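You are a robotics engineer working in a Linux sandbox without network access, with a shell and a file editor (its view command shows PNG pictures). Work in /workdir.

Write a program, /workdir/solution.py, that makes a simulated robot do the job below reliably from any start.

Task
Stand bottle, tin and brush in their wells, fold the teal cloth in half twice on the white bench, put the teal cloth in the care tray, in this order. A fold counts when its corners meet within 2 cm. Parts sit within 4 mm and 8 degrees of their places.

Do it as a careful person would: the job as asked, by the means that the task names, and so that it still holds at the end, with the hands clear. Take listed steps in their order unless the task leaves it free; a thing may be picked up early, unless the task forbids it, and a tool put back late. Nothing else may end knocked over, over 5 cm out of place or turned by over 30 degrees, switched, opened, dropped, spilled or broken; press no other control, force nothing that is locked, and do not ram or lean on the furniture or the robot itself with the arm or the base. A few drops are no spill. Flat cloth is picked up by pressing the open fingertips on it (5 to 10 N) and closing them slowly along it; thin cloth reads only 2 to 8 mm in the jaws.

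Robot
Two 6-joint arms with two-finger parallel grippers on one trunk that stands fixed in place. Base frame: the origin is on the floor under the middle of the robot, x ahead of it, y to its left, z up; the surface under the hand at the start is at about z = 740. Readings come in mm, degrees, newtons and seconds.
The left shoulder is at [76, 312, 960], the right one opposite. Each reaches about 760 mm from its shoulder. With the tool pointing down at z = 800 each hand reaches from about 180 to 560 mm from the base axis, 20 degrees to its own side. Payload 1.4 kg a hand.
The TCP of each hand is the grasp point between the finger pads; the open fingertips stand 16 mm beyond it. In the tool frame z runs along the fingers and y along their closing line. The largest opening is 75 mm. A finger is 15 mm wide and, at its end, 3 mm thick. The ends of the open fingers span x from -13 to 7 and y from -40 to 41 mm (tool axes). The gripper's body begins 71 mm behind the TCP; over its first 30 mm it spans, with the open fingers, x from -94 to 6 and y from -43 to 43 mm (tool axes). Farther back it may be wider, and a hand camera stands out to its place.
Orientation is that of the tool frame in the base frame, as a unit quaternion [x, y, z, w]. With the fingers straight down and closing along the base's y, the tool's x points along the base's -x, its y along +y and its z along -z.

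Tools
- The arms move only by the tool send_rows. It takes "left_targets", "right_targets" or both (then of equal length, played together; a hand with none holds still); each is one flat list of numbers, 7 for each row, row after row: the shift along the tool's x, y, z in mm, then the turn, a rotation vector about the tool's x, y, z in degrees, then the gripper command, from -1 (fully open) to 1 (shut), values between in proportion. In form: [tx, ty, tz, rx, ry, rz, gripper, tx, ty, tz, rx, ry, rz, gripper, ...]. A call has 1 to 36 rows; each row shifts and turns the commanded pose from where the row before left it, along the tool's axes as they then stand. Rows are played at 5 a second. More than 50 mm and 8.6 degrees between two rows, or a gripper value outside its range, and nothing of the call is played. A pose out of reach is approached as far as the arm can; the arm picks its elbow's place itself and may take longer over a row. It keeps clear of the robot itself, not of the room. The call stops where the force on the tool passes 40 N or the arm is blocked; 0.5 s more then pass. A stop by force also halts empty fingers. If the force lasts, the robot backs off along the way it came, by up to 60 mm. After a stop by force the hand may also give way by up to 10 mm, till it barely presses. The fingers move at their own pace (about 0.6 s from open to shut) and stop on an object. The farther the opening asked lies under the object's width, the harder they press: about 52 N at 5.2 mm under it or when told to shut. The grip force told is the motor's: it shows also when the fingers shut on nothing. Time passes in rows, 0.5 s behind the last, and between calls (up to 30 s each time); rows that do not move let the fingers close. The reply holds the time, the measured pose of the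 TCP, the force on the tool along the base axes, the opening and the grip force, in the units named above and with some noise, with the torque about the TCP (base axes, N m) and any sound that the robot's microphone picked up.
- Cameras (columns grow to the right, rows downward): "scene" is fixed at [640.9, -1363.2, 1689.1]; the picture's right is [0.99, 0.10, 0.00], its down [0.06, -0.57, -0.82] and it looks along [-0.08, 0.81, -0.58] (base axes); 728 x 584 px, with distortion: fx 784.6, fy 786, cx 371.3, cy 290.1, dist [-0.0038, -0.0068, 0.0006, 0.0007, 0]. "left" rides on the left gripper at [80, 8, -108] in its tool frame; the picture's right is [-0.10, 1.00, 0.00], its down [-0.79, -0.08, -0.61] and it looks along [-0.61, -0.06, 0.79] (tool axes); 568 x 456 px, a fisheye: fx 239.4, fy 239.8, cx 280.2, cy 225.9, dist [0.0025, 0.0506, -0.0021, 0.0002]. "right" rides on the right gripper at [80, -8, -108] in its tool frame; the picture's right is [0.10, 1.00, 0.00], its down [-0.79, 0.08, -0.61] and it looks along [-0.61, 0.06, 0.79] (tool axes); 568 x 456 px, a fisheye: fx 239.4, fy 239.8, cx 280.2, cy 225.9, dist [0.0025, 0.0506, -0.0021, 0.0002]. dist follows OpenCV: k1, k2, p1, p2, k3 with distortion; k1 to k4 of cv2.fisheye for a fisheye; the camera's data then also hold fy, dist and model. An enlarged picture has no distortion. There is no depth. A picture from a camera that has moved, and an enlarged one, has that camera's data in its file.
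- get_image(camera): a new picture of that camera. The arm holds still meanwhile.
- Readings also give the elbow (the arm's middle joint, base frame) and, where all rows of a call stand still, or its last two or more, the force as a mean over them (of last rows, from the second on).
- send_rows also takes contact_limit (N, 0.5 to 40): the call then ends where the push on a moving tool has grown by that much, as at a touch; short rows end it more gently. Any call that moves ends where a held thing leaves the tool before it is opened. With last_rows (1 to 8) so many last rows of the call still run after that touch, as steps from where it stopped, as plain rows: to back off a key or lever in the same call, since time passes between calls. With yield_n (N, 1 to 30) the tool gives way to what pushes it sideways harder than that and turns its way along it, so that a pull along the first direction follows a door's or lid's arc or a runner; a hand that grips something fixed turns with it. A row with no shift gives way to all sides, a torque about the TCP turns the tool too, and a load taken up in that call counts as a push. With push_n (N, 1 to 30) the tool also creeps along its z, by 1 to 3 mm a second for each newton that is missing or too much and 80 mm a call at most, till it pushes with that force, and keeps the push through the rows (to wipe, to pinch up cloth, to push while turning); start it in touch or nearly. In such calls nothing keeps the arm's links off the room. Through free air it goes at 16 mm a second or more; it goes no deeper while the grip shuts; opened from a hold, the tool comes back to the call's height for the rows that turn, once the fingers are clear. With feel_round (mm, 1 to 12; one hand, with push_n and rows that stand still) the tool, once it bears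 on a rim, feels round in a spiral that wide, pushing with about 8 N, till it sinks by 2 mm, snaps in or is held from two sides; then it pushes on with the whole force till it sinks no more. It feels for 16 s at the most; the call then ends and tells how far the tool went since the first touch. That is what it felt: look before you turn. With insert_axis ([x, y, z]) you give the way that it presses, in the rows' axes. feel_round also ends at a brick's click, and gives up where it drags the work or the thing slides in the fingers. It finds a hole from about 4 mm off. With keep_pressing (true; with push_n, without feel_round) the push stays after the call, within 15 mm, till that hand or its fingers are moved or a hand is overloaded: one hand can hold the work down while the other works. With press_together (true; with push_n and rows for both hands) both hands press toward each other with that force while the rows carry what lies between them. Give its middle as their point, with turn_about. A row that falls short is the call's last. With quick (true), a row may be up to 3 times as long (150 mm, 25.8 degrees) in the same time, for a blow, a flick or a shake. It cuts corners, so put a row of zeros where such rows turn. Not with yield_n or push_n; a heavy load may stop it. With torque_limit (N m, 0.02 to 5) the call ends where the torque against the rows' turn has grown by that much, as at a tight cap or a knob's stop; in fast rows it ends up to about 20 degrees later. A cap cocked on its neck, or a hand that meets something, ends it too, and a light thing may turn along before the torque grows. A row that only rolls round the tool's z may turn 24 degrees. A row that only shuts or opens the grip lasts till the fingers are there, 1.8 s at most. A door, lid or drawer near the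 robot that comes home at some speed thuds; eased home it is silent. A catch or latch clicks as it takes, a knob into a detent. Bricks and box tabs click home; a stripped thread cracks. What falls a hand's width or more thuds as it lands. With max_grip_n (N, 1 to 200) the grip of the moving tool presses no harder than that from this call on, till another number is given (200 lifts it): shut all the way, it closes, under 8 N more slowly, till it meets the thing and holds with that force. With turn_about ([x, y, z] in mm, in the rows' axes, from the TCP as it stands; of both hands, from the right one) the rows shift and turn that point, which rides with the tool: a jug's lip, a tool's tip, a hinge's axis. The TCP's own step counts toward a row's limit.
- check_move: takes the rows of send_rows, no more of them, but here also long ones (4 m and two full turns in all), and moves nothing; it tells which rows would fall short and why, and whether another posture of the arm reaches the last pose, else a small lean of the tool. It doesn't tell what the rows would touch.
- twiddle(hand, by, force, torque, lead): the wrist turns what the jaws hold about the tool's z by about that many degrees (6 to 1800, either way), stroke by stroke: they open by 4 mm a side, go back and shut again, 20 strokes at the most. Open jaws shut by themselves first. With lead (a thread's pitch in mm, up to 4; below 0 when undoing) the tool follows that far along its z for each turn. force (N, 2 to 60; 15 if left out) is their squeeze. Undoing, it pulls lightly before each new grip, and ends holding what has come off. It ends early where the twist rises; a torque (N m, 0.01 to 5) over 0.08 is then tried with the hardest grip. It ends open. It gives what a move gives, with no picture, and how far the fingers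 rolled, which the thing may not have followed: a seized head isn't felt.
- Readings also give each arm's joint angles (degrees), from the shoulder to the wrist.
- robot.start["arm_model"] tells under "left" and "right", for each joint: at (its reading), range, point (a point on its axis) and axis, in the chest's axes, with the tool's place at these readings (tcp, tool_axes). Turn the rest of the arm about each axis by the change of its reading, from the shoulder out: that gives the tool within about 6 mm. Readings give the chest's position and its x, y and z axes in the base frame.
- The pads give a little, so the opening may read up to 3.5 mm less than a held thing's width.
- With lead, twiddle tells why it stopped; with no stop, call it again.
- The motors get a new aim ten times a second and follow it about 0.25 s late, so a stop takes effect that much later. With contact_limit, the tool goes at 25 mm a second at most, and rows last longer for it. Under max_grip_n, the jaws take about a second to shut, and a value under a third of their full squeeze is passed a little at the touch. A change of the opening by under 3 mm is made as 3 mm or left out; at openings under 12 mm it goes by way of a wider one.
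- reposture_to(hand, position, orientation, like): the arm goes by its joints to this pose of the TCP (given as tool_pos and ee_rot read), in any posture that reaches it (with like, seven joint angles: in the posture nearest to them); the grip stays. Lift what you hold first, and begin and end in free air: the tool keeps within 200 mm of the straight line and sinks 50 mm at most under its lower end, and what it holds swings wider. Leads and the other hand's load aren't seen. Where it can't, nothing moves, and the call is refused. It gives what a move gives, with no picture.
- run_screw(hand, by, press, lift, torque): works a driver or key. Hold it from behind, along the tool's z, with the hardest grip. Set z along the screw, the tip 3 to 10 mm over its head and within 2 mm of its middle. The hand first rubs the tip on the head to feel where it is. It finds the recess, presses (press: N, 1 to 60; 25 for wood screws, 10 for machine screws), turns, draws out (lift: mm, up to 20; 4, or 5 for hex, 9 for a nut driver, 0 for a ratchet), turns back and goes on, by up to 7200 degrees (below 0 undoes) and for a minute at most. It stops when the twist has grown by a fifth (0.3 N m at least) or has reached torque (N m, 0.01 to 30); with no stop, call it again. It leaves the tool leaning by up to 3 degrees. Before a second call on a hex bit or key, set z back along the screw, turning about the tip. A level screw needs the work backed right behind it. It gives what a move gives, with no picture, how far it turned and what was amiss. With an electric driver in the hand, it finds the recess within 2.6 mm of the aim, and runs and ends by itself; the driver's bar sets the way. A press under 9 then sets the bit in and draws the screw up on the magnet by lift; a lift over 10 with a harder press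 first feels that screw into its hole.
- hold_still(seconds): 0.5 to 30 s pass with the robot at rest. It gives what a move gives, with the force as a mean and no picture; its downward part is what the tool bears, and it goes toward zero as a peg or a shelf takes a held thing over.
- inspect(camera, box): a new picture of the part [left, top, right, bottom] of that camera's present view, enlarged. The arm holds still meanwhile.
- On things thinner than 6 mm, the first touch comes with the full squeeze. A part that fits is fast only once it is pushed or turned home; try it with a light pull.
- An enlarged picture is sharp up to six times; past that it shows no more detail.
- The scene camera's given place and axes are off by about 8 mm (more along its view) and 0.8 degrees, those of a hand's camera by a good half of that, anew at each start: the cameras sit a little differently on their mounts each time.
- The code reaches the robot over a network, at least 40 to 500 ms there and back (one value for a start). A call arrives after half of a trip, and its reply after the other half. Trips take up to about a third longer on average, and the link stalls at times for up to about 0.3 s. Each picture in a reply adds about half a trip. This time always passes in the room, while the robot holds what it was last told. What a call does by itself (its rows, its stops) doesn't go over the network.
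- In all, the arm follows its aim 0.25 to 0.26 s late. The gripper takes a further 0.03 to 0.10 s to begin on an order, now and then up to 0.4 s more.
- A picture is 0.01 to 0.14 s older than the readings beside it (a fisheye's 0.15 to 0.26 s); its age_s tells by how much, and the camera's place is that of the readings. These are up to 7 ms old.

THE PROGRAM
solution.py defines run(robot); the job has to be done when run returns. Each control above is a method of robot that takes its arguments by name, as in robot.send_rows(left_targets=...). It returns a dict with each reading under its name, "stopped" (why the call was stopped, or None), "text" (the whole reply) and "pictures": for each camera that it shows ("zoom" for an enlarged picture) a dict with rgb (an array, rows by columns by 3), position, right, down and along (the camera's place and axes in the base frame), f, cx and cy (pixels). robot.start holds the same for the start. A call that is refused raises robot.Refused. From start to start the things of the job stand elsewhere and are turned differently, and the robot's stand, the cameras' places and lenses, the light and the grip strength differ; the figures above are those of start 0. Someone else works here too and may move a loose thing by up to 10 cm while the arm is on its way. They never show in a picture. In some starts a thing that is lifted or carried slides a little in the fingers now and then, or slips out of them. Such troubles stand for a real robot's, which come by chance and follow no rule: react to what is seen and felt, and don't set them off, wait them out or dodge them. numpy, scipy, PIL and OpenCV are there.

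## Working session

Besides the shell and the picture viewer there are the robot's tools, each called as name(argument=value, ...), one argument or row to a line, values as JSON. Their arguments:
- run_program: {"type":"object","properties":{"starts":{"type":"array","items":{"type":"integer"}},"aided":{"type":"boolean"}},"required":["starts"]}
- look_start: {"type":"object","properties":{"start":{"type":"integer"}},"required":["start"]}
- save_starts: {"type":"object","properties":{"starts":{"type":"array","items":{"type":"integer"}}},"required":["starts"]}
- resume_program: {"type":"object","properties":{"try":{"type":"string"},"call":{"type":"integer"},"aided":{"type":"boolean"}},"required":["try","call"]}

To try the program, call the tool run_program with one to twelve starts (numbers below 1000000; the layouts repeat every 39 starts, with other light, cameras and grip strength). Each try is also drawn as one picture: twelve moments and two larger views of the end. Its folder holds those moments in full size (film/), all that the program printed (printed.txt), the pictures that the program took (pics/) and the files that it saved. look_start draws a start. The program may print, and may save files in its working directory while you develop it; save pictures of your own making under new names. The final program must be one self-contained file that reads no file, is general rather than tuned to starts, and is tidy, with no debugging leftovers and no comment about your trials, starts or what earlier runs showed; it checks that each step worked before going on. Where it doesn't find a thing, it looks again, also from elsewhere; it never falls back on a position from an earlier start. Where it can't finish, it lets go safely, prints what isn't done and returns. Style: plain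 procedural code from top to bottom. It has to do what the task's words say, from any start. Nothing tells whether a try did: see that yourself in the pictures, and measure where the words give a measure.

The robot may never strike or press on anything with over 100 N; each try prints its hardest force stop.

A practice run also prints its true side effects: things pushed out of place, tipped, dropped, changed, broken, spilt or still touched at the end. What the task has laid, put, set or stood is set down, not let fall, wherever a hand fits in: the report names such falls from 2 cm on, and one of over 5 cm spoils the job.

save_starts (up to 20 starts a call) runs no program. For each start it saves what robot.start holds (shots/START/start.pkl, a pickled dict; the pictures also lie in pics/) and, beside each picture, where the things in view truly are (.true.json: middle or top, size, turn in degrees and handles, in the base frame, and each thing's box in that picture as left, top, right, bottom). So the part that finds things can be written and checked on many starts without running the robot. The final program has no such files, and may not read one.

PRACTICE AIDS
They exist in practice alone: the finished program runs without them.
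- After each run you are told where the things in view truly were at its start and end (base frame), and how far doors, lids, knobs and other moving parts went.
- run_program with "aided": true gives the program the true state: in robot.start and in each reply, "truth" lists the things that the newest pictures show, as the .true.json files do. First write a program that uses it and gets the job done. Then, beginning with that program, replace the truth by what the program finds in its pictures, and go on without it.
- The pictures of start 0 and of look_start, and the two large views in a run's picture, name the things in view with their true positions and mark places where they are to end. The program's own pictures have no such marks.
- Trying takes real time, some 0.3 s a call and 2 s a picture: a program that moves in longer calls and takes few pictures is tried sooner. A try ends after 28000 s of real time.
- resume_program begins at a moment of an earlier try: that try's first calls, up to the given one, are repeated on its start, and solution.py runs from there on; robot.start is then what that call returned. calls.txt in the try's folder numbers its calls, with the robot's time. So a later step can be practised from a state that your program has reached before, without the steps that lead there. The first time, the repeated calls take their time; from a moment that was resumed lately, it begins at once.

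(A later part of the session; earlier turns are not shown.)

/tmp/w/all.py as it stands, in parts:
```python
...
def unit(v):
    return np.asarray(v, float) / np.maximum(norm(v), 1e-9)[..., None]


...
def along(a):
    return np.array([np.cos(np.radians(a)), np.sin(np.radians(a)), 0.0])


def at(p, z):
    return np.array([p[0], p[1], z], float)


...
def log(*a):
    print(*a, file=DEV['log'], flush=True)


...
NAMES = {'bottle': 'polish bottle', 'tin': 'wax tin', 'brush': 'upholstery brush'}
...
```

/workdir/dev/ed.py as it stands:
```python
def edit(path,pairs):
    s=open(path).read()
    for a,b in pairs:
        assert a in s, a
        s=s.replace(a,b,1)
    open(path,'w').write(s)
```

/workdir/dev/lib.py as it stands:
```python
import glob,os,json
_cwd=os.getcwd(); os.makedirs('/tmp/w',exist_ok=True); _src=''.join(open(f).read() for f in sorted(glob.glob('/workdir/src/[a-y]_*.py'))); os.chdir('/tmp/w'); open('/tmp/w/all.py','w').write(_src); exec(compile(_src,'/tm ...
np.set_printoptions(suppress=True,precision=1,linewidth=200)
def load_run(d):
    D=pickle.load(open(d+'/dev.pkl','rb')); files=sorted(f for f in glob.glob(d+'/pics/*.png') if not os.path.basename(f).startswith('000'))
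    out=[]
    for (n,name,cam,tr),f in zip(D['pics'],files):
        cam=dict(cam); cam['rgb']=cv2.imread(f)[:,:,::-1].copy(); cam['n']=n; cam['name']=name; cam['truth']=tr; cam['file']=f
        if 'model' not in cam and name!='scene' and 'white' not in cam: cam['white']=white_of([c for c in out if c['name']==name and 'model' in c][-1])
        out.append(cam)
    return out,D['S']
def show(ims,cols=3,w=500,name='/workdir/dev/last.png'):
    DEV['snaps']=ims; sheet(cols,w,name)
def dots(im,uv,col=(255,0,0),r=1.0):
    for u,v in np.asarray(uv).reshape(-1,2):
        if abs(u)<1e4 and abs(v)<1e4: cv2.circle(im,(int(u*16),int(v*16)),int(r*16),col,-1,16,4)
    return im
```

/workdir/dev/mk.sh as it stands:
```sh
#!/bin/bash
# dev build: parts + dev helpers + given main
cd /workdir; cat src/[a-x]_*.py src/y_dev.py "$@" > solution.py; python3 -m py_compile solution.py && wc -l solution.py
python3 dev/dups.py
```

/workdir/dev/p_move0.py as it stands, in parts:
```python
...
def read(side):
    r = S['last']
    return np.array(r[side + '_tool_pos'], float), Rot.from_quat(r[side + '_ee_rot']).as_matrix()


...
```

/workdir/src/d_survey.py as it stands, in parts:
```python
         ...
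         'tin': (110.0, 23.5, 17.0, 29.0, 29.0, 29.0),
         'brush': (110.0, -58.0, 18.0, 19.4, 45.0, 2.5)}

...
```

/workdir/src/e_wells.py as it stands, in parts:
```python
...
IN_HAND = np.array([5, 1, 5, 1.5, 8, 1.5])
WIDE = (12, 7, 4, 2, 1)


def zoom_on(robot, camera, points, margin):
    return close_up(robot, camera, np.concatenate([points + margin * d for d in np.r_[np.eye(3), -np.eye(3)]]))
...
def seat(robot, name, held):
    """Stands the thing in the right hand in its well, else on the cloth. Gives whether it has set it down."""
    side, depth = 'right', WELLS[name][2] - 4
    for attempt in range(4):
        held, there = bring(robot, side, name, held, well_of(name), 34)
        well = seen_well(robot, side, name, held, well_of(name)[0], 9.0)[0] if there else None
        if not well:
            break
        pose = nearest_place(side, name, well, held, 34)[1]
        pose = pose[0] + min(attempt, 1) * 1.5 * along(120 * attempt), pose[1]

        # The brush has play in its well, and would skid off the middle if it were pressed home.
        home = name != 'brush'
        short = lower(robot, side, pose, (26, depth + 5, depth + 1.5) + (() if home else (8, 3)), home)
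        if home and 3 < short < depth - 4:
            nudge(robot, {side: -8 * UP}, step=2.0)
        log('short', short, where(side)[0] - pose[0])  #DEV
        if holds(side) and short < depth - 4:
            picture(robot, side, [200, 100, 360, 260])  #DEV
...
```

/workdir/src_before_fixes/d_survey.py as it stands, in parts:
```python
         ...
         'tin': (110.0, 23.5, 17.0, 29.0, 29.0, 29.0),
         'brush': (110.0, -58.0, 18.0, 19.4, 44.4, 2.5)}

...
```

```bash
cd /workdir && cat > dev/a81.py <<'E'
exec(open('/workdir/dev/lib.py').read())
import sys,re
for d in sorted(sum([glob.glob(f'/workdir/runs/{r}_start*') for r in sys.argv[1:]],[]),key=lambda d:(d.split('start')[1],d)):
    D=pickle.load(open(d+'/dev.pkl','rb')); last={}; held=None; row=None
    for n,name,cam,tr in D['pics']:
        last.update(tr); t=cam.get('tag')
        if t and t[0]=='held' and t[1]=='brush':
            held=t[2]; mid=held[0]+held[1][:,2]*18; herr=mid-np.array(last[NAMES['brush']]['centre'])
        if t and t[0]=='well' and t[1]=='brush':
            werr=t[2][0]-(np.array(last['care tray']['centre'])+[110,-58,-8])
            row=(herr,werr,cam['position']-t[2][0], np.degrees(held[1][:2,2]))
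    fin=np.array(last[NAMES['brush']]['centre'])-last['care tray']['centre']-[110,-58,0]
    L=open(d+'/log.txt').read()
    sh=re.findall(r'short \S+ (.*)',L)[-1]; se=re.findall(r'seated\? (\[.*?\])',L)[-1]
    print(d.split('/')[-1].ljust(14),'well-held',row[1]-row[0],'cam',row[2].round(),'tilt',row[3].round(),'short',sh,'final',fin[:2],'seen',se)
E
python3 dev/a81.py 088 090
```

```text
088_start1003  well-held [-0.5  0.2  0.2] cam [  4. -63. 174.] tilt [0. 2.] short [-0.8 -0.7  0.4] final [-1. -1.] seen [-0.7  0.2  0. ]
090_start1003  well-held [-0.6  1.1  0.9] cam [  3. -66. 171.] tilt [0. 2.] short [ 0.3 -0.3  1.5] final [0. 1.] seen [0.4 0.4 0. ]
088_start1041  well-held [-0.5 -0.3  1.2] cam [ -9.  97. 166.] tilt [-0. -0.] short [-0.  -0.5  3.5] final [-3. -2.] seen [-2.5  0.9  0. ]
090_start1041  well-held [ 0.  -1.   0.2] cam [ -9.  99. 164.] tilt [-0. -0.] short [ 0.5 -0.6  4.1] final [ 0. -3.] seen [0.8 0.7 0. ]
088_start1044  well-held [ 0.2 -1.3  0.8] cam [ -8.  86. 164.] tilt [ 0. -0.] short [-1.2  0.5  0.3] final [-1. -2.] seen [-0.5  0.7  0. ]
090_start1044  well-held [-0.2  1.   0.8] cam [ 11. -78. 161.] tilt [ 0. -0.] short [-0.9  0.   2.1] final [-1.  2.] seen [-1.6 -0.9  0. ]
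088_start1055  well-held [ 0.1 -1.3 -0.3] cam [-12.  87. 167.] tilt [ 0. -0.] short [ 0.4 -0.4  2.4] final [ 0. -1.] seen [-0.   0.8  0. ]
090_start1055  well-held [-0.   1.5 -0.3] cam [ 13. -85. 167.] tilt [-0.  1.] short [-0.4  0.1  0.8] final [0. 3.] seen [-0.1  0.2  0. ]
088_start1097  well-held [-0.4 -0.2  0.3] cam [-15. -73. 174.] tilt [-9.  3.] short [0.1 0.1 3.9] final [-2. -1.] seen [-2.2  0.1  0. ]
090_start1097  well-held [0.  0.1 0.9] cam [-13. -73. 177.] tilt [-9.  3.] short [ 0.3 -0.2  2. ] final [-1.  0.] seen [-1.6 -0.3  0. ]
088_start2003  well-held [-0.2 -0.5  0.3] cam [ -2.  92. 173.] tilt [-0. -0.] short [-0.9  0.2  0.7] final [-1. -2.] seen [-0.7  1.2  0. ]
090_start2003  well-held [-0.5 -1.  -0.1] cam [ -3.  94. 172.] tilt [ 0. -0.] short [-0.6 -0.3  3.4] final [-1. -2.] seen [-0.1  1.5  0. ]
088_start2010  well-held [-0.4  0.6  1.4] cam [ -1. -67. 189.] tilt [-6.  2.] short [-2.6  0.   0.4] final [-3. -2.] seen [-2.5  0.7  0. ]
090_start2010  well-held [0.3 0.3 1.2] cam [ -1. -69. 182.] tilt [-5.  2.] short [-0.3  0.4  4.8] final [0. 0.] seen [0.3 0.9 0. ]
088_start39    well-held [-0.3  0.7  0.7] cam [ -3. -65. 185.] tilt [-6.  3.] short [-0.4 -0.1  2.9] final [-1.  1.] seen [-1.1  2.   0. ]
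090_start39    well-held [-1.   1.3 -3.7] cam [ -3. -68. 192.] tilt [-6.  2.] short [-0.3  0.1  3.8] final [-1.  2.] seen [0.2 3.9 0. ]
088_start42    well-held [-0.4  0.   1. ] cam [   9. -103.  149.] tilt [0. 1.] short [0.2 0.3 2.9] final [0. 0.] seen [ 0.3 -1.7  0. ]
090_start42    well-held [-0.6  1.   0.6] cam [  10. -101.  146.] tilt [0. 1.] short [0.6 0.3 5. ] final [0. 2.] seen [-0. -1.  0.]
088_start46    well-held [0.1 0.9 0.9] cam [ -5. -99. 161.] tilt [-6.  1.] short [-0.2 -0.3 -0.3] final [0. 0.] seen [-0.2 -1.6  0. ]
090_start46    well-held [-0.1  0.6  0.8] cam [ -10. -102.  163.] tilt [-9.  1.] short [-0.9  0.4  1.5] final [-1.  2.] seen [-1.3 -0.8  0. ]
088_start59    well-held [-0.4  0.6  0.4] cam [ -0. -81. 165.] tilt [-4.  1.] short [-0.   0.1  2.9] final [2. 0.] seen [ 2.5 -2.   0. ]
090_start59    well-held [-0.5  1.8 -0.4] cam [ -3. -82. 173.] tilt [-3.  2.] short [ 0.6 -0.3  4.9] final [1. 1.] seen [ 1.2 -1.1  0. ]
088_start76    well-held [-0.5 -1.2  0.4] cam [ -5.  91. 167.] tilt [ 0. -1.] short [-0.2 -0.1  2.3] final [-1. -2.] seen [-1.   0.8 -0. ]
090_start76    well-held [-0.2 -1.4  0.2] cam [ -3.  95. 171.] tilt [-0. -1.] short [-0.6  0.2  3.2] final [-1. -4.] seen [-0.7  0.2  0. ]
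```

```bash
cd /workdir && python3 - <<'E'
import sys
sys.path.insert(0,'dev'); from ed import edit
edit('src/d_survey.py', [("19.4, 45.0, 2.5", "19.4, 44.4, 2.5")])
edit('src/e_wells.py', [('''        pose = pose[0] + min(attempt, 1) * 1.5 * along(120 * attempt), pose[1]
''','''        pose = pose[0] + AIM_AHEAD[name] * unit(at(pose[1][:, 0], 0.0)) + min(attempt, 1) * 1.5 * along(120 * attempt), pose[1]
'''),('''WIDE = (12, 7, 4, 2, 1)
''','''WIDE = (12, 7, 4, 2, 1)
# How far toward the camera's side of its well each thing is aimed.
AIM_AHEAD = {'bottle': 0.0, 'tin': 0.0, 'brush': 1.5}
''')])
E
grep -n "^def at\b\|^def at(" -A3 src/*.py; grep -n "^def unit" -A3 src/*.py; cat dev/m20.py; dev/mk.sh dev/m20.py
```

```text
src/a_kin.py:50:def at(p, z):
src/a_kin.py-51-    return np.array([p[0], p[1], z], float)
src/a_kin.py-52-
src/a_kin.py-53-
src/a_kin.py:34:def unit(v):
src/a_kin.py-35-    return np.asarray(v, float) / np.maximum(norm(v), 1e-9)[..., None]
src/a_kin.py-36-
src/a_kin.py-37-


job = run


def run(robot):
    try:
        job(robot)
    finally:
        finish_dev()
2440 solution.py
duplicates: []
```

```bash
cd /workdir && cat src/a_kin.py src/c_see.py | grep -v '#DEV'
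```

```text
"""Stows bottle, tin and brush in their wells, folds the cloth twice and lays it in the tray.

Lengths are in mm and angles in degrees. A pose is a pair (place, axes). Poses are planned where they
truly are; a model of each arm's errors, fitted from its camera's pictures, turns them into readings.
"""
import cv2
import numpy as np
from scipy.ndimage import gaussian_filter1d
from scipy.optimize import least_squares
from scipy.spatial import cKDTree
from scipy.spatial.transform import Rotation as Rot

SIDES = ('left', 'right')
SIGN = {'left': 1.0, 'right': -1.0}
UP = np.array([0.0, 0.0, 1.0])
BENCH = 740.0
S = {}


# ---------------------------------------------------------------- geometry and arms

def rotv(v):
    return cv2.Rodrigues(np.radians(np.asarray(v, float)))[0]


def vec_of(R):
    return Rot.from_matrix(R).as_rotvec(degrees=True)


def norm(v):
    return np.linalg.norm(v, axis=-1)


def unit(v):
    return np.asarray(v, float) / np.maximum(norm(v), 1e-9)[..., None]


def wrap(a, period=360.0):
    return (a + period / 2) % period - period / 2


def heading(v):
    return np.degrees(np.arctan2(v[1], v[0]))


def along(a):
    return np.array([np.cos(np.radians(a)), np.sin(np.radians(a)), 0.0])


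def at(p, z):
    return np.array([p[0], p[1], z], float)


def tool(yaw, pitch=0.0, roll=0.0):
    """Axes of a hand that points down with its back toward yaw, its tips swung that way by pitch and leftward by roll."""
    return rotv([0, 0, yaw]) @ rotv([roll, 0, 0]) @ rotv([0, -pitch, 0]) @ np.diag([-1.0, 1.0, -1.0])


def arm_base(side):
    return np.array([60.0, 300.0 * SIGN[side], 960.0])


def joints_for(side, p, R):
    """Joint angles that put the TCP at p with axes R, and their least distance from a limit."""
    z = R[:, 2]
    w = p - 166.4 * z - 44.0 * R[:, 0] - arm_base(side)
    psi = heading(w)
    out, across = along(psi), along(psi + 90)
    pitch = np.arctan2(z @ out, -z[2])
    tilt = np.degrees(np.arcsin(np.clip(z @ across, -1, 1)))
    r = w @ out - 74.05 * np.sin(pitch) - 20.0
    h = w[2] + 74.05 * np.cos(pitch)
    c = (r * r + h * h - 264.0 ** 2 - 252.2 ** 2) / (2 * 264.0 * 252.2)
    bend = np.arccos(np.clip(c, -1, 1))
    lean = np.degrees(np.arctan2(r, h) - np.arctan2(252.2 * np.sin(bend), 264.0 + 252.2 * np.cos(bend)))
    elbow = np.degrees(bend) + 13.77
    wrist = 180 - np.degrees(pitch) - lean - elbow
    x0 = -(out * np.cos(pitch) + UP * np.sin(pitch))
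    spin = np.degrees(np.arctan2(-x0 @ R[:, 1], x0 @ R[:, 0]))
    s = SIGN[side]
    stretch = (np.degrees(bend) - 12) / 2 - 100 * max(c - 1, 0)
    room = min(118 - lean, lean + 88, 175 - elbow, stretch, 88 - abs(wrist), 88 - abs(tilt), 118 - abs(spin), 130 - abs(psi))
    return np.array([-s * psi, lean, elbow, wrist, 90 + s * tilt, -s * spin]), room


def links(side, q):
    """Places of shoulder, elbow, wrist and the hand's pivot at these joint angles."""
    out = along(-SIGN[side] * q[0])
    a = np.radians([q[1], q[1] + q[2] - 13.77, q[1] + q[2] + q[3]])
    steps = np.array([264.0, 252.2, 74.05])[:, None] * (np.sin(a)[:, None] * out + np.cos(a)[:, None] * UP)
    return arm_base(side) + 20 * out + np.vstack([np.zeros(3), np.cumsum(steps, 0)])


def pose_for(side, q):
    s = SIGN[side]
    R = tool(-s * q[0], 180 - q[1] - q[2] - q[3]) @ rotv([-s * (q[4] - 90), 0, 0]) @ rotv([0, 0, -s * q[5]])
    return links(side, q)[3] + 166.4 * R[:, 2] + 44.0 * R[:, 0], R


# The errors of an arm: shift of its base (3), offsets of its joints (6), sag of its wrist (1),
# shift and turn of its camera on the mount (6). ERROR_SPREAD is what to expect of each.
ERROR_SPREAD = np.array([15, 8, 5, 1, 0.8, 0.8, 3, 2, 2.5, 0.5, 4, 4, 4, 0.4, 0.4, 0.4])


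def joint_errors(q, errors):
    d = errors[3:9].copy()
    d[3] += (0.4 + errors[9]) * np.sin(np.radians(q[1] + q[2] + q[3]))
    return d


def true_pose(side, pose, errors=None):
    """Where the hand is when it reads this pose."""
    errors = S['errors'][side] if errors is None else errors
    q = joints_for(side, *pose)[0]
    p0, R0 = pose_for(side, q)
    p1, R1 = pose_for(side, q + joint_errors(q, errors))
    return pose[0] + p1 - p0 + errors[:3], R1 @ R0.T @ pose[1]


def reading_for(side, pose):
    """What the hand reads when it is at this pose."""
    errors = S['errors'][side]
    p = pose[0] - errors[:3]
    q = joints_for(side, p, pose[1])[0]
    p0, R0 = pose_for(side, q)
    p1, R1 = pose_for(side, q - joint_errors(q, errors))
    return p + p1 - p0, R1 @ R0.T @ pose[1]


# Outermost points of fingers, gripper body and camera in the tool frame.
HULL = np.array([[x, y, z] for x, half, z in ((6, 41, 16), (-9, 41, 16), (7, 64, -52), (-62, 64, -52), (-94, 44, -62),
                                              (72, 26, -110), (95, 26, -124)) for y in (-half, half)], float)


def off_body(side, pose):
    """How far a hand that reads this pose keeps off the robot's stand and the arm's base, beyond what the robot allows."""
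    points = HULL @ pose[1].T + pose[0]
    d = points[:, ::2] - [150.0, 850.0]
    return min((norm(np.maximum(d, 0)) + np.minimum(d.max(1), 0)).min(), norm((points - arm_base(side))[:, :2]).min() - 55) - 16


def room_at(side, pose):
    """How far the joints stay from their limits, and the hand from the robot, at this pose; below zero it is out of reach."""
    told = reading_for(side, pose)
    return min(joints_for(side, pose[0] - S['errors'][side][:3], pose[1])[1] + 3, joints_for(side, *told)[1], 3 + off_body(side, told))


def leaned(side, pose, room=4.0, most=60):
    """The pose with the fingertips swung away from the arm's base by no more than its reach asks."""
    across = along(heading(pose[0] - arm_base(side)) + 90)
    for lean in range(0, most + 1, 2):
        R = rotv(-across * lean) @ pose[1]
        if room_at(side, (pose[0], R)) >= room:
            break
    return pose[0], R


# ---------------------------------------------------------------- cameras and edges

def axes_of(cam):
    return np.array([cam['right'], cam['down'], cam['along']])


def placed(cam, position, axes):
    return {**cam, 'position': position, 'right': axes[0], 'down': axes[1], 'along': axes[2]}


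def moved(cam, x):
    """The camera shifted by x[:3] and turned by x[3:6]."""
    return placed(cam, cam['position'] + x[:3], axes_of(cam) @ rotv(x[3:6]).T)


def project(cam, points):
    d = (np.asarray(points, float) - cam['position']) @ axes_of(cam).T
    if cam.get('model') == 'fisheye':
        rho = np.maximum(norm(d[..., :2]), 1e-9)
        t = np.arctan2(rho, d[..., 2])
        xy = d[..., :2] * (t * np.polyval([*cam['dist'][::-1], 1], t * t) / rho)[..., None]
    else:
        xy = d[..., :2] / np.maximum(d[..., 2:], 1.0)
        if cam.get('dist') is not None:
            k1, k2, p1, p2, k3 = cam['dist']
            x, y = np.clip(xy[..., 0], -1, 1), np.clip(xy[..., 1], -1, 1)
            r2 = x * x + y * y
            g = r2 * (k1 + r2 * (k2 + r2 * k3))
            xy = xy + np.stack([x * g + 2 * p1 * x * y + p2 * (r2 + 2 * x * x), y * g + p1 * (r2 + 2 * y * y) + 2 * p2 * x * y], -1)
    return xy * [cam['f'], cam.get('fy', cam['f'])] + [cam['cx'], cam['cy']]


def rays(cam, uv):
    xy = (np.asarray(uv, float) - [cam['cx'], cam['cy']]) / [cam['f'], cam.get('fy', cam['f'])]
    if cam.get('model') == 'fisheye':
        rho = np.maximum(norm(xy), 1e-9)
        t = rho
        for _ in range(12):
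            t = (t + rho / np.polyval([*cam['dist'][::-1], 1], t * t)) / 2
        d = np.concatenate([xy * (np.sin(t) / rho)[..., None], np.cos(t)[..., None]], -1)
    else:
        if cam.get('dist') is not None:
            xy = cv2.undistortPoints(xy.reshape(-1, 1, 2), np.eye(3), np.asarray(cam['dist'], float)).reshape(xy.shape)
        d = np.concatenate([xy, np.ones_like(xy[..., :1])], -1)
    return unit(d @ axes_of(cam))


def on_level(cam, uv, z):
    d = rays(cam, uv)
    return cam['position'] + d * ((z - cam['position'][2]) / np.minimum(d[..., 2:], -0.02))


def in_view(cam, uv, margin=4):
    h, w = cam['rgb'].shape[:2]
    ok = (uv[..., 0] > margin) & (uv[..., 0] < w - 1 - margin) & (uv[..., 1] > margin) & (uv[..., 1] < h - 1 - margin)
    return ok & (norm(uv - [cam['cx'], cam['cy']]) < 272) if cam.get('model') == 'fisheye' else ok


def sample(image, uv):
    uv = np.asarray(uv, np.float32)
    flat = uv.ndim == 2
    uv = uv[:, None] if flat else uv
    out = cv2.remap(image, uv[..., 0].copy(), uv[..., 1].copy(), cv2.INTER_LINEAR)
    return out[:, 0] if flat else out


def level_grid(centre, half, res):
    """Points on the level of centre; columns run along x and rows along y."""
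    gx, gy = np.meshgrid(np.arange(-half[0], half[0] + res / 2, res), np.arange(-half[1], half[1] + res / 2, res))
    return np.stack([gx, gy, 0 * gx], -1) + centre


def white_of(cam):
    """The colour of the bench in a picture."""
    if 'white' not in cam:
        some = cv2.GaussianBlur(cam['rgb'], (0, 0), 0.8)[::4, ::4].reshape(-1, 3).astype(np.float32)
        pale = some[some.min(1) > 0.68 * some.max(1)]
        pale = pale if len(pale) > 50 else some
        light = pale.sum(1)
        cam['white'] = np.maximum(np.median(pale[(light >= np.percentile(light, 85)) & (light <= np.percentile(light, 98))], 0), 1)
    return cam['white']


def colours(cam):
    """The picture with the white of the bench scaled to one."""
    if 'colours' not in cam:
        cam['colours'] = cv2.GaussianBlur(cam['rgb'].astype(np.float32), (0, 0), 0.8) / white_of(cam)
    return cam['colours']


def tealness(c):
    r, g, b = c[..., 0], c[..., 1], c[..., 2]
    return np.minimum(g - r, 2 * (g - b) + 0.4 * g) / (g + 0.1)


def steepest(cam, image, uv, n, reach, either=False):
    """Looks from pixels along their normals for the steepest rise of image. Gives the pixels found and the rises."""
    steps = np.arange(-reach - 3, reach + 3.1, 0.5)
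    rise = 2 * gaussian_filter1d(sample(image, uv[:, None] + steps[None, :, None] * n[:, None]), 2, axis=1, order=1)
    rise = np.abs(rise) if either else rise
    k, i = np.argmax(rise[:, 6:-6], 1) + 6, np.arange(len(uv))
    a, b, c = rise[i, k - 1], rise[i, k], rise[i, k + 1]
    hits = uv + (steps[k] + 0.25 * np.clip((a - c) / np.minimum(a - 2 * b + c, -1e-9), -1, 1))[:, None] * n
    return hits, b * (in_view(cam, hits) & (b >= a) & (b >= c))


def edge_search(cam, image, points, tangents, inward, reach):
    """Looks across a model's edges for the steepest rise of image inward. Gives pixels, their normals and the rises."""
    uv = project(cam, points)
    t = unit(project(cam, points + tangents) - uv)
    n = np.stack([-t[:, 1], t[:, 0]], -1)
    n *= np.where(np.sum((project(cam, points + inward) - uv) * n, 1) < 0, -1, 1)[:, None]
    hits, rise = steepest(cam, image, uv, n, reach)
    return hits, n, rise


def rounded_box(hx, hy, r, step):
    """Points round a level rectangle with round corners, and their inward normals."""
    points, inward = [], []
    for k, (sx, sy) in enumerate([(1, 1), (-1, 1), (-1, -1), (1, -1)]):
        centre = np.array([sx * (hx - r), sy * (hy - r), 0.0])
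        for a in np.linspace(0, 90, max(2, int(1.6 * r / step)), endpoint=False):
            points.append(centre + r * along(90 * k + a))
            inward.append(-along(90 * k + a))
        for s in np.arange(0, 2 * ((hy if k % 2 else hx) - r), step):
            points.append(centre + r * along(90 * k + 90) + s * along(90 * k + 180))
            inward.append(-along(90 * k + 90))
    return np.array(points), np.array(inward)


def as_mounted(side, cam, pose, errors):
    """The hand's camera where it truly is, from where it is told to be with the hand reading pose."""
    p, R = true_pose(side, pose, errors)
    turn = R @ pose[1].T
    return placed(cam, p + turn @ (cam['position'] - pose[0]) + R @ errors[10:13], axes_of(cam) @ (rotv(R @ errors[13:16]) @ turn).T)


def picture(robot, name, box=None):
    """A new picture of a camera, or of a part of its view, with the camera where it truly is."""
    if box is None:
        told = note(robot.get_image(camera=name))['pictures'][name]
    else:
        told = note(robot.inspect(camera=name, box=box))['pictures']['zoom']
    told = {k: np.asarray(v, float) if k in ('position', 'right', 'down', 'along') else v for k, v in told.items()}
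    if name == 'scene':
        cam = moved(told, S.get('scene_error', np.zeros(6)))
    else:
        cam = as_mounted(name, told, reading(name), S['errors'][name])
        cam.update(side=name, reading=reading(name), hand=where(name), opening=width(name))
    cam['told'] = {k: v for k, v in told.items() if k != 'rgb'}
    if box is None:
        S[name + '_view'] = cam
    elif name != 'scene':
        cam['white'] = white_of(S[name + '_view'])
    return cam


def close_up(robot, name, points):
    """An enlarged picture that takes in these points."""
    cam = S[name + '_view']
    if name != 'scene':
        cam = as_mounted(name, cam['told'], cam['reading'], S['errors'][name])
        p, R = true_pose(name, S[name + '_view']['reading'])
        points = (np.asarray(points) - where(name)[0]) @ where(name)[1] @ R.T + p
    h, w = S[name + '_view']['rgb'].shape[:2]
    uv = project(cam, points)
    low = np.clip(uv.min(0) - 4, 0, [w - 41, h - 41])
    high = np.clip(uv.max(0) + 4, low + 40, [w - 1, h - 1])
    return picture(robot, name, [int(low[0]), int(low[1]), int(high[0]), int(high[1])])


def around(centre, half, height=0.0):
    return np.array([[sx * half, sy * half, z] for sx in (-1, 1) for sy in (-1, 1) for z in (0, height)]) + centre
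```

```bash
cd /workdir && cat src/d_survey.py src/g_run.py | grep -v '#DEV'
```

```text
# ---------------------------------------------------------------- the cloth and the tray in pictures

CLOTH_SIDE = 343.0
CLOTH_LEVEL = BENCH + 1.5
TEAL = 0.22
TRAY_HALF = (145.0, 111.0)
TRAY_FLOOR = BENCH + 4.0
# For each well: its middle along and across the tray, its rim's height over the bench, its outer half sizes and corner radius.
WELLS = {'bottle': (110.0, 81.5, 24.0, 25.0, 25.0, 25.0),
         'tin': (110.0, 23.5, 17.0, 29.0, 29.0, 29.0),
         'brush': (110.0, -58.0, 18.0, 19.4, 44.4, 2.5)}


def in_tray(tray, points):
    """Points given along, across and over the tray (x, y, yaw), in the base frame."""
    return np.asarray(points, float) @ rotv([0, 0, tray[2]]).T + at(tray, BENCH)


def tray_edges():
    """Points on the tray's top edge and on the wells' rims, their inward normals, and which belong to rims."""
    points, inward = rounded_box(*TRAY_HALF, 12.0, 5.0)
    parts = [(points + 23.0 * UP, inward, np.zeros(len(points), bool))]
    for x, y, z, hx, hy, r in WELLS.values():
        points, inward = rounded_box(hx, hy, r, 3.0)
        parts.append((points + [x, y, z], inward, np.ones(len(points), bool)))
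    return [np.concatenate(column) for column in zip(*parts)]


def tray_hits(cam, tray, reach, rims=True):
    """The tray's edges as found in a picture: model points, pixels and normals."""
    local, inward, rim = tray_edges()
    points, inward = in_tray(tray, local), inward @ rotv([0, 0, tray[2]]).T
    tangents = np.cross(inward, UP)
    light = colours(cam).mean(2)
    hits, n, rise = edge_search(cam, -light, points, tangents, inward, reach)
    ok = ~rim & (rise > 0.04) & (np.sum(unit(cam['position'] - points) * inward, 1) > 0.1)
    ok &= (sample(light, hits - 3 * n) > 0.5) & (sample(light, hits + 3 * n) < 0.7)
    if rims:
        rim_hits, rim_n, rise = edge_search(cam, light, points, tangents, inward, reach)
        hits[rim], n[rim] = rim_hits[rim], rim_n[rim]
        ok |= rim & (rise > 0.012) & (sample(light, rim_hits + 3 * rim_n) < 0.8)
    ok &= ~behind_hand(cam, hits)
    return local[ok], hits[ok], n[ok], rim[ok]


def spot_tray(cam):
    """The tray as the grey rectangle with bench all round it: x, y and yaw, or None."""
    res = 4.0
    grid = level_grid(np.array([520.0, 0.0, BENCH + 14]), (480, 760), res)
    c = sample(colours(cam), project(cam, grid))
    light, teal = c.mean(2), tealness(c) > 0.2
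    plain = (np.ptp(c, axis=2) < 0.45 * c.max(2)) & ~teal
    square = level_grid(np.zeros(3), (220, 220), res)
    best = (0.0, None)
    for limit in (0.6, 0.7, 0.88):
        grey, bench = (plain & (light > limit - 0.5) & (light < limit)).astype(np.float32), ((light > limit) | teal).astype(np.float32)
        for yaw in range(-90, 90, 5):
            d = np.max(np.abs(square @ rotv([0, 0, yaw]))[..., :2] - TRAY_HALF, axis=2)
            inside, ring = (d < -4).astype(np.float32), ((d > 6) & (d < 34)).astype(np.float32)
            score = cv2.filter2D(grey, -1, inside / inside.sum(), borderType=cv2.BORDER_CONSTANT)
            score *= cv2.filter2D(bench, -1, ring / ring.sum(), borderType=cv2.BORDER_CONSTANT)
            k = np.unravel_index(np.argmax(score), score.shape)
            if score[k] > best[0]:
                best = score[k], np.array([*grid[k][:2], yaw])
    return best[1] if best[0] > 0.5 else None


def fit_tray(cam, tray, reaches):
    """The tray's place fitted to its edges, and how many points on the wells' rims agree with it."""
    start, agree = np.array(tray, float), 0
    for reach in reaches:
        local, hits, n, rim = tray_hits(cam, tray, reach, rims=reach < 6)
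        if len(local) < 20:
            return tray, 0
        fit = least_squares(lambda x: np.r_[np.sum((project(cam, in_tray(x, local)) - hits) * n, 1), (x - start) / 20],
                            tray, loss='cauchy', f_scale=max(0.7, reach / 5))
        tray, agree = fit.x, int(np.sum(rim & (np.abs(fit.fun[:-3]) < 1.5)))
    return tray, agree


def cloth_mask(cam):
    """The largest teal patch of a picture, with the pale sheen on its creases."""
    mask = cv2.morphologyEx((tealness(colours(cam)) > cam.get('teal', TEAL)).astype(np.uint8), cv2.MORPH_OPEN, np.ones((3, 3)))
    size = 2 * int(cam['f'] / 260) + 1
    mask = cv2.morphologyEx(mask, cv2.MORPH_CLOSE, np.ones((size, size)))
    count, labels, stats, _ = cv2.connectedComponentsWithStats(mask)
    return labels == 1 + np.argmax(stats[1:, cv2.CC_STAT_AREA]) if count > 1 else mask > 0


def cloth_rim(cam, step=2.0):
    """Evenly spaced points counterclockwise round the cloth as seen, and which of them lie against bare bench."""
    contours = cv2.findContours(cloth_mask(cam).astype(np.uint8), cv2.RETR_EXTERNAL, cv2.CHAIN_APPROX_NONE)[0]
    if not contours or max(len(c) for c in contours) < 60:
        return np.zeros((0, 3)), np.zeros(0, bool)
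    uv = gaussian_filter1d(max(contours, key=len)[:, 0].astype(float), 1.2, axis=0, mode='wrap')
    points = on_level(cam, uv, CLOTH_LEVEL)
    if cv2.contourArea(points[:, :2].astype(np.float32), True) < 0:
        points = points[::-1]
    arc = np.r_[0, np.cumsum(norm(np.diff(points, axis=0)))]
    marks = np.linspace(0, arc[-1], int(np.clip(arc[-1] / step, 20, 3000)), endpoint=False)
    points = np.stack([np.interp(marks, arc, points[:, i]) for i in range(3)], -1)
    hits, _, ok = cloth_hits(cam, points, rim_tangents(points), 3)
    return np.where(ok[:, None], on_level(cam, hits, CLOTH_LEVEL), points), ok


def rim_tangents(points):
    return unit(np.roll(points, -2, 0) - np.roll(points, 2, 0))


def cloth_hits(cam, points, tangents, reach):
    c = colours(cam)
    hits, n, rise = edge_search(cam, -c[..., 0], points, tangents, np.cross(UP, tangents), reach)
    inner, outer = sample(c, hits + 4 * n), sample(c, hits - 4 * n)
    return hits, n, (rise > 0.03) & (tealness(inner) > cam.get('teal', TEAL) - 0.02) & (tealness(outer) < 0.12) & (outer[:, 0] > 0.42)


def rim_corner(points, ok, toward):
    """The cloth's corner that stands out most in this direction, and whether both its edges are in plain view."""
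    k = int(np.argmax(points @ toward))
    lines, seen = [], True
    for sense in (-1, 1):
        span = (k + sense * np.arange(2, 11)) % len(points)
        mid = points[span, :2].mean(0)
        normal = np.linalg.svd(points[span, :2] - mid)[2][1]
        lines.append([*normal, normal @ mid])
        seen &= bool(ok[span].mean() > 0.6)
    lines = np.array(lines)
    if abs(np.linalg.det(lines[:, :2])) > 0.5:
        corner = at(np.linalg.solve(lines[:, :2], lines[:, 2]), CLOTH_LEVEL)
        if norm(corner - points[k]) < 6:
            return corner, seen
    return points[k], False


def rim_corners(points, ok):
    """The four corners (near left, near right, far right, far left) and which of them are in plain view."""
    yaw = wrap(cv2.minAreaRect(points[:, :2].astype(np.float32))[2], 90)
    found = [rim_corner(points, ok, along(yaw + a)) for a in (135, -135, -45, 45)]
    return np.array([f[0] for f in found]), np.array([f[1] for f in found])


def side_lengths(corners):
    return norm(corners - np.roll(corners, -1, 0))


def hides(side, pose, points):
    """How far the arm keeps off the scene camera's lines of sight to these points."""
    eye = S['scene_view']['position']
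    joints = np.vstack([links(side, joints_for(side, *pose)[0]), pose[0]])
    body = np.concatenate([np.linspace(a, b, 6) for a, b in zip(joints, joints[1:])]) - eye
    return norm(np.cross(body[:, None], unit(points - eye)[None])).min() - 60


def park_pose(side, points, rank=0):
    """A pose high over the near edge of the bench at which the arm hides the least of these points, or the next best."""
    poses = [(at(arm_base(side) + r * along(-SIGN[side] * a), 1000.0), tool(-SIGN[side] * a, 8))
             for r in (190, 260) for a in ((0, -25, 25) if side == 'left' else (0, -25, -50, -75, 25))]
    poses.sort(key=lambda pose: 0.01 * (abs(pose[0][1] - arm_base(side)[1]) - pose[0][0]) - min(hides(side, pose, points), 30))
    return poses[rank]


def patch(centre, half):
    return level_grid(at(centre, BENCH), (half, half), half / 3).reshape(-1, 3)


def bench_points(half=(240, 480), step=60.0):
    return level_grid(np.array([520.0, 30.0, BENCH]), half, step).reshape(-1, 3)


def park(robot, sides, points=None, rank=0):
    poses = {s: park_pose(s, bench_points() if points is None else points, rank) for s in sides}
    ways = {s: [over(s, where(s)), pose] if where(s)[0][2] < SAFE - 15 else [pose] for s, pose in poses.items()
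            if row_count(where(s), pose, 20.0, 10.0) > 1}
    if ways:
        travel(robot, ways)


def survey(robot):
    """Finds the tray and the open cloth, and rights the scene camera by their sizes. Gives whether it did."""
    cam = picture(robot, 'scene')
    rim, ok = cloth_rim(cam)
    if len(rim) < 300:
        return False
    cloth_cam = close_up(robot, 'scene', np.r_[rim + [15, 15, 0], rim - [15, 15, 0]])
    corners, seen = rim_corners(*cloth_rim(cloth_cam))
    whole = seen & np.roll(seen, -1)
    if not whole.any() or np.abs(side_lengths(corners) - CLOTH_SIDE).max() > 50:
        return False
    corner_pixels = project(cloth_cam, corners)

    def cloth_misfit(x):
        lengths = side_lengths(on_level(moved(cloth_cam['told'], x), corner_pixels, CLOTH_LEVEL))
        return np.r_[whole * (lengths - CLOTH_SIDE) / 1.2, x[:3] / 8, x[3:6] / 0.5]
    x = least_squares(cloth_misfit, np.zeros(6), loss='soft_l1').x
    S['scene_view'] = moved({**cam, **cam['told']}, x)
    tray = spot_tray(S['scene_view'])
    if tray is None:
        return False
    tray_cam = close_up(robot, 'scene', around(at(tray, BENCH), 180, 24))
    fits = [fit_tray(moved({**tray_cam, **tray_cam['told']}, x), tray + [0, 0, turn], (40, 24, 12, 8, 5, 3)) for turn in (0, 90, 180, -90)]
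    tray, agree = max(fits, key=lambda f: f[1])
    if agree < 30:
        return False
    x = np.r_[x, tray]
    for reach in (5, 3):
        local, hits, n, _ = tray_hits(moved({**tray_cam, **tray_cam['told']}, x), x[6:], reach)
        x = least_squares(lambda x: np.r_[cloth_misfit(x), np.sum((project(moved(tray_cam['told'], x), in_tray(x[6:], local)) - hits) * n, 1) / 2],
                          x, loss='soft_l1').x
    S['scene_error'], S['tray'] = x[:6], np.array([*x[6:8], wrap(x[8])])
    S['scene_view'] = moved({**cam, **cam['told']}, x)
    rim, ok = cloth_rim(moved({**cloth_cam, **cloth_cam['told']}, x))
    S['corners'] = rim_corners(rim, ok)[0]
    ok &= cKDTree(S['corners']).query(rim)[0] > 7
    S['outline'] = rim[ok], rim_tangents(rim)[ok]
    return True


# ---------------------------------------------------------------- fitting the errors of the arms

FINGERTIPS = np.array([[5.5, -39.15, 16.0], [5.5, 40.35, 16.0]])


def finger_points(opening):
    """Corner points of each finger in the tool frame."""
    shape = np.array([[6, 0, 16], [6, 3.5, 16], [-9, 0, 16], [-9, 3.5, 16], [7, 0, 0], [7, 9, 0], [-20, 0, -2], [-20, 9, -2],
                      [7, 0, -58], [7, 27, -52], [-62, 0, -58], [-62, 27, -52]], float)
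    return [(shape + [0, opening / 2, 0]) * [1, sense, 1] for sense in (-1, 1)]


def hand_mask(cam):
    """The part of a hand's picture that the hand itself may cover."""
    if 'hand_mask' not in cam:
        mask = np.zeros(cam['rgb'].shape[:2], np.uint8)
        p, R = cam['hand']
        body = np.array([[x, y, z] for x in (-94, 7) for y in (-46, 46) for z in (-58, -100)], float)
        for part in (*finger_points(cam['opening']), body):
            edges = (part[:, None, None] + (part[None, :, None] - part[:, None, None]) * np.linspace(0, 1, 6)[:, None]).reshape(-1, 3)
            edges = edges[(edges @ R.T + p - cam['position']) @ cam['along'] > 10]
            cv2.fillConvexPoly(mask, cv2.convexHull(np.round(project(cam, edges @ R.T + p)).astype(np.int32)), 1)
        size = 2 * int(cam['f'] / 100) + 1
        cam['hand_mask'] = cv2.dilate(mask, np.ones((size, size)))
    return cam['hand_mask']


def behind_hand(cam, uv):
    return sample(hand_mask(cam), uv) > 0 if 'hand' in cam else np.zeros(len(uv), bool)


def spot_fingertip(cam, guess):
    """The pixel of the point of a dark finger that stands up into the picture near guess, or None."""
    uv = np.stack(np.meshgrid(np.arange(-30, 30, 0.25), np.arange(-34, 34, 0.25)), -1) + guess
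    light = cv2.GaussianBlur(cam['rgb'].max(2).astype(np.float32), (0, 0), 0.6)
    window = cv2.remap(light, uv[..., 0].astype(np.float32), uv[..., 1].astype(np.float32), cv2.INTER_CUBIC)
    dark, bright = np.percentile(window[-30:], 8), np.median(window[:100])
    labels = cv2.connectedComponents((window < (dark + bright) / 2).astype(np.uint8))[1]
    if bright < 2.2 * dark or not labels[-1].any():
        return None
    finger = labels == np.bincount(labels[-1][labels[-1] > 0]).argmax()
    top = np.nonzero(finger.any(1))[0][0]
    if not (8 < top < 225 and 18 < finger[top + 12].sum() < 34 and 42 < finger[top + 40].sum() < 60):
        return None
    return np.array([uv[top + 6][finger[top + 6], 0].mean(), uv[top, 0, 1]])


def sight(cam, rough):
    """The camera's pose from the cloth's outline and the tray in its picture, with its weight; None where they don't show."""
    points, tangents = S['outline']
    spread = np.array([25, 25, 15, 4, 4, 4.0])
    x = np.zeros(6)
    if rough:
        rim, ok = cloth_rim(cam, 8.0)
        if ok.sum() < 30:
            return None
        uv, tree = project(cam, rim[ok]), cKDTree(points)
        for scale in (25, 8, 3):
            x = least_squares(lambda x: np.r_[tree.query(on_level(moved(cam, x), uv, CLOTH_LEVEL))[0], x / spread],
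                              x, loss='cauchy', f_scale=scale, x_scale=spread, max_nfev=40).x
    for reach in (8, 4, 2):
        now = moved(cam, x)
        hits, n, ok = cloth_hits(now, points[::2], tangents[::2], reach)
        model, hits, n = points[::2][ok], hits[ok], n[ok]
        if reach < 8:
            now['hand_mask'] = hand_mask(cam)
            local, more, more_n, _ = tray_hits(now, S['tray'], reach, rims=False)
            model, hits, n = np.r_[model, in_tray(S['tray'], local)], np.r_[hits, more], np.r_[n, more_n]
        if len(model) < 70:
            return None
        fit = least_squares(lambda x: np.r_[np.sum((project(moved(cam, x), model) - hits) * n, 1), x / spread],
                            x, loss='cauchy', f_scale=max(0.5, reach / 5))
        x = fit.x
    if np.median(np.abs(fit.fun[:-6])) > 0.45:
        return None
    doubt = np.linalg.inv(fit.jac.T @ fit.jac) * 1.5 + np.diag([0.9, 0.9, 0.9, 0.17, 0.17, 0.17]) ** 2
    seen = moved(cam, x)
    return seen['position'], axes_of(seen), np.linalg.inv(np.linalg.cholesky(doubt))


def learn(cam):
    """Adds what a hand's picture tells of that arm's errors and fits them anew. Gives the picture with the camera righted."""
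    side = cam['side']
    if cam['opening'] > 74:
        p, R = cam['reading']
        for tip in FINGERTIPS:
            uv = spot_fingertip(cam, project(cam['told'], p + R @ tip))
            if uv is not None:
                S['tips'][side].append((tip, rays(cam['told'], uv) @ axes_of(cam['told']).T))
    seen = sight(cam, len(S['sightings'][side]) < 3) if 'outline' in S else None
    if seen:
        S['sightings'][side].append((cam['told'], cam['reading'], *seen))

    def misfit(errors):
        out = [errors / ERROR_SPREAD]
        for told, pose, position, axes, weight in S['sightings'][side]:
            model = as_mounted(side, told, pose, errors)
            out.append(weight @ np.r_[position - model['position'], vec_of(axes.T @ axes_of(model))])
        mounted = as_mounted(side, cam['told'], cam['reading'], errors)
        p, R = true_pose(side, cam['reading'], errors)
        out += [(unit(axes_of(mounted) @ (p + R @ tip - mounted['position'])) - ray)[:2] / 0.004 for tip, ray in S['tips'][side][:12]]
        return np.concatenate(out)
    S['errors'][side] = least_squares(misfit, S['errors'][side], loss='soft_l1', f_scale=2.0, x_scale=ERROR_SPREAD, max_nfev=12).x
    righted = as_mounted(side, {**cam, **cam['told']}, cam['reading'], S['errors'][side])
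    righted.pop('hand_mask', None)
    righted['hand'] = true_pose(side, cam['reading'])
    return righted


def calibrate(robot, side):
    """Looks at the cloth from several postures of one arm. Gives whether enough of them told where the hand is."""
    middle, s = S['corners'].mean(0), SIGN[side]
    far = at(S['tray'], 0) + [40, 40, 0] if side == 'right' else middle + [20, 230, 0]
    views = [(middle + [-110, 110 * s, 0], -25 * s, 0), (middle + [-70, -20 * s, 0], -10 * s, 30),
             (middle + [-130, 170 * s, 0], -95 * s, 0), (far, -50 * s, 15), (middle + [-120, 30 * s, 0], 45 * s, 0)]
    for place, yaw, pitch in views:
        travel(robot, {side: leaned(side, (at(place, BENCH + 175), tool(yaw, pitch)), 8)})
        wait(robot, [side])
        learn(picture(robot, side))
    return len(S['sightings'][side]) >= 3


def tray_support(cam, tray):
    """How many points of the tray's edges a picture shows where they should be."""
    local, hits, n, _ = tray_hits(cam, tray, 3)
    return np.sum(np.abs(np.sum((project(cam, in_tray(tray, local)) - hits) * n, 1)) < 1.5)


def find_tray(robot):
    """Finds the tray anew in the scene camera's view. Gives whether it did."""
    support, tray = 0, None
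    for rank in range(3):
        park(robot, SIDES, patch(S['tray'], 130), rank)
        guess = S['tray']
        if rank:
            guess = spot_tray(picture(robot, 'scene'))
            if guess is None:
                continue
            guess[2] = S['tray'][2] + wrap(guess[2] - S['tray'][2], 180)
        cam = close_up(robot, 'scene', around(at(guess, BENCH), 180, 24))
        fits = [fit_tray(cam, guess, (60, 40, 24, 12, 8, 5, 3)[first:])[0] for first in (3, 2, 0)]
        support, tray = max([(support, tray)] + [(tray_support(cam, fit), fit) for fit in fits], key=lambda f: f[0])
        if support > 140:
            break
    if support > 70:
        S['tray'] = tray
        S['things'].update({name: well_of(name) for name in S['seated']})
    return support > 70


def cloth_in_place(robot):
    """Whether the cloth's outline still lies where the survey saw it."""
    points, tangents = S['outline']
    return cloth_hits(close_up(robot, 'scene', points), points, tangents, 3)[2].mean() > 0.6


def get_bearings(robot):
    """Surveys the bench and fits the errors of both arms. Gives whether it did."""
    picture(robot, 'scene')
    for rank in range(4):
        park(robot, SIDES, rank=rank)
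        if survey(robot):
            S['sightings'] = {s: [] for s in SIDES}
            told = []
            for side in SIDES:
                told.append(calibrate(robot, side))
                park(robot, [side], rank=rank)
            if all(told) and cloth_in_place(robot):
                return True
    return False


# ---------------------------------------------------------------- the job

STEPS = ['stand the bottle in its well', 'stand the tin in its well', 'stand the brush in its well',
         'fold the cloth in half', 'fold it in half again', 'put it in the tray']


def do_job(robot):
    """Does the steps in their order as far as they work, and strikes those that did from the list."""
    if not get_bearings(robot):
        return
    for name in WELLS:
        find_thing(robot, name)
    for name in WELLS:
        if not stand_in_well(robot, name):
            return
        del S['to do'][0]
    del S['to do'][:fold_and_stow(robot)]


def let_go(robot):
    """Lowers whatever the hands still hold till it bears on something, opens them and takes them out of the way."""
    for side in SIDES:
        if squeeze(side) > 15 and width(side) > 0.5:
            take_up([side])
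            nudge(robot, {side: min(BENCH + 8 - fingertips(side)[2], -1.0) * UP}, contact_limit=15)
            set_grip(robot, [side], 75, 2)
            move(robot, {side: leaned(side, backed(where(side), 70), 0.0, 12)}, step=12)
    park(robot, SIDES)


def run(robot):
    begin(robot)
    S['to do'] = list(STEPS)
    try:
        do_job(robot)
    except Exception as trouble:
        print('Had to stop early:', repr(trouble))
    let_go(robot)
    print('Not done: ' + '; '.join(S['to do']) if S['to do'] else 'The job is done.')
```

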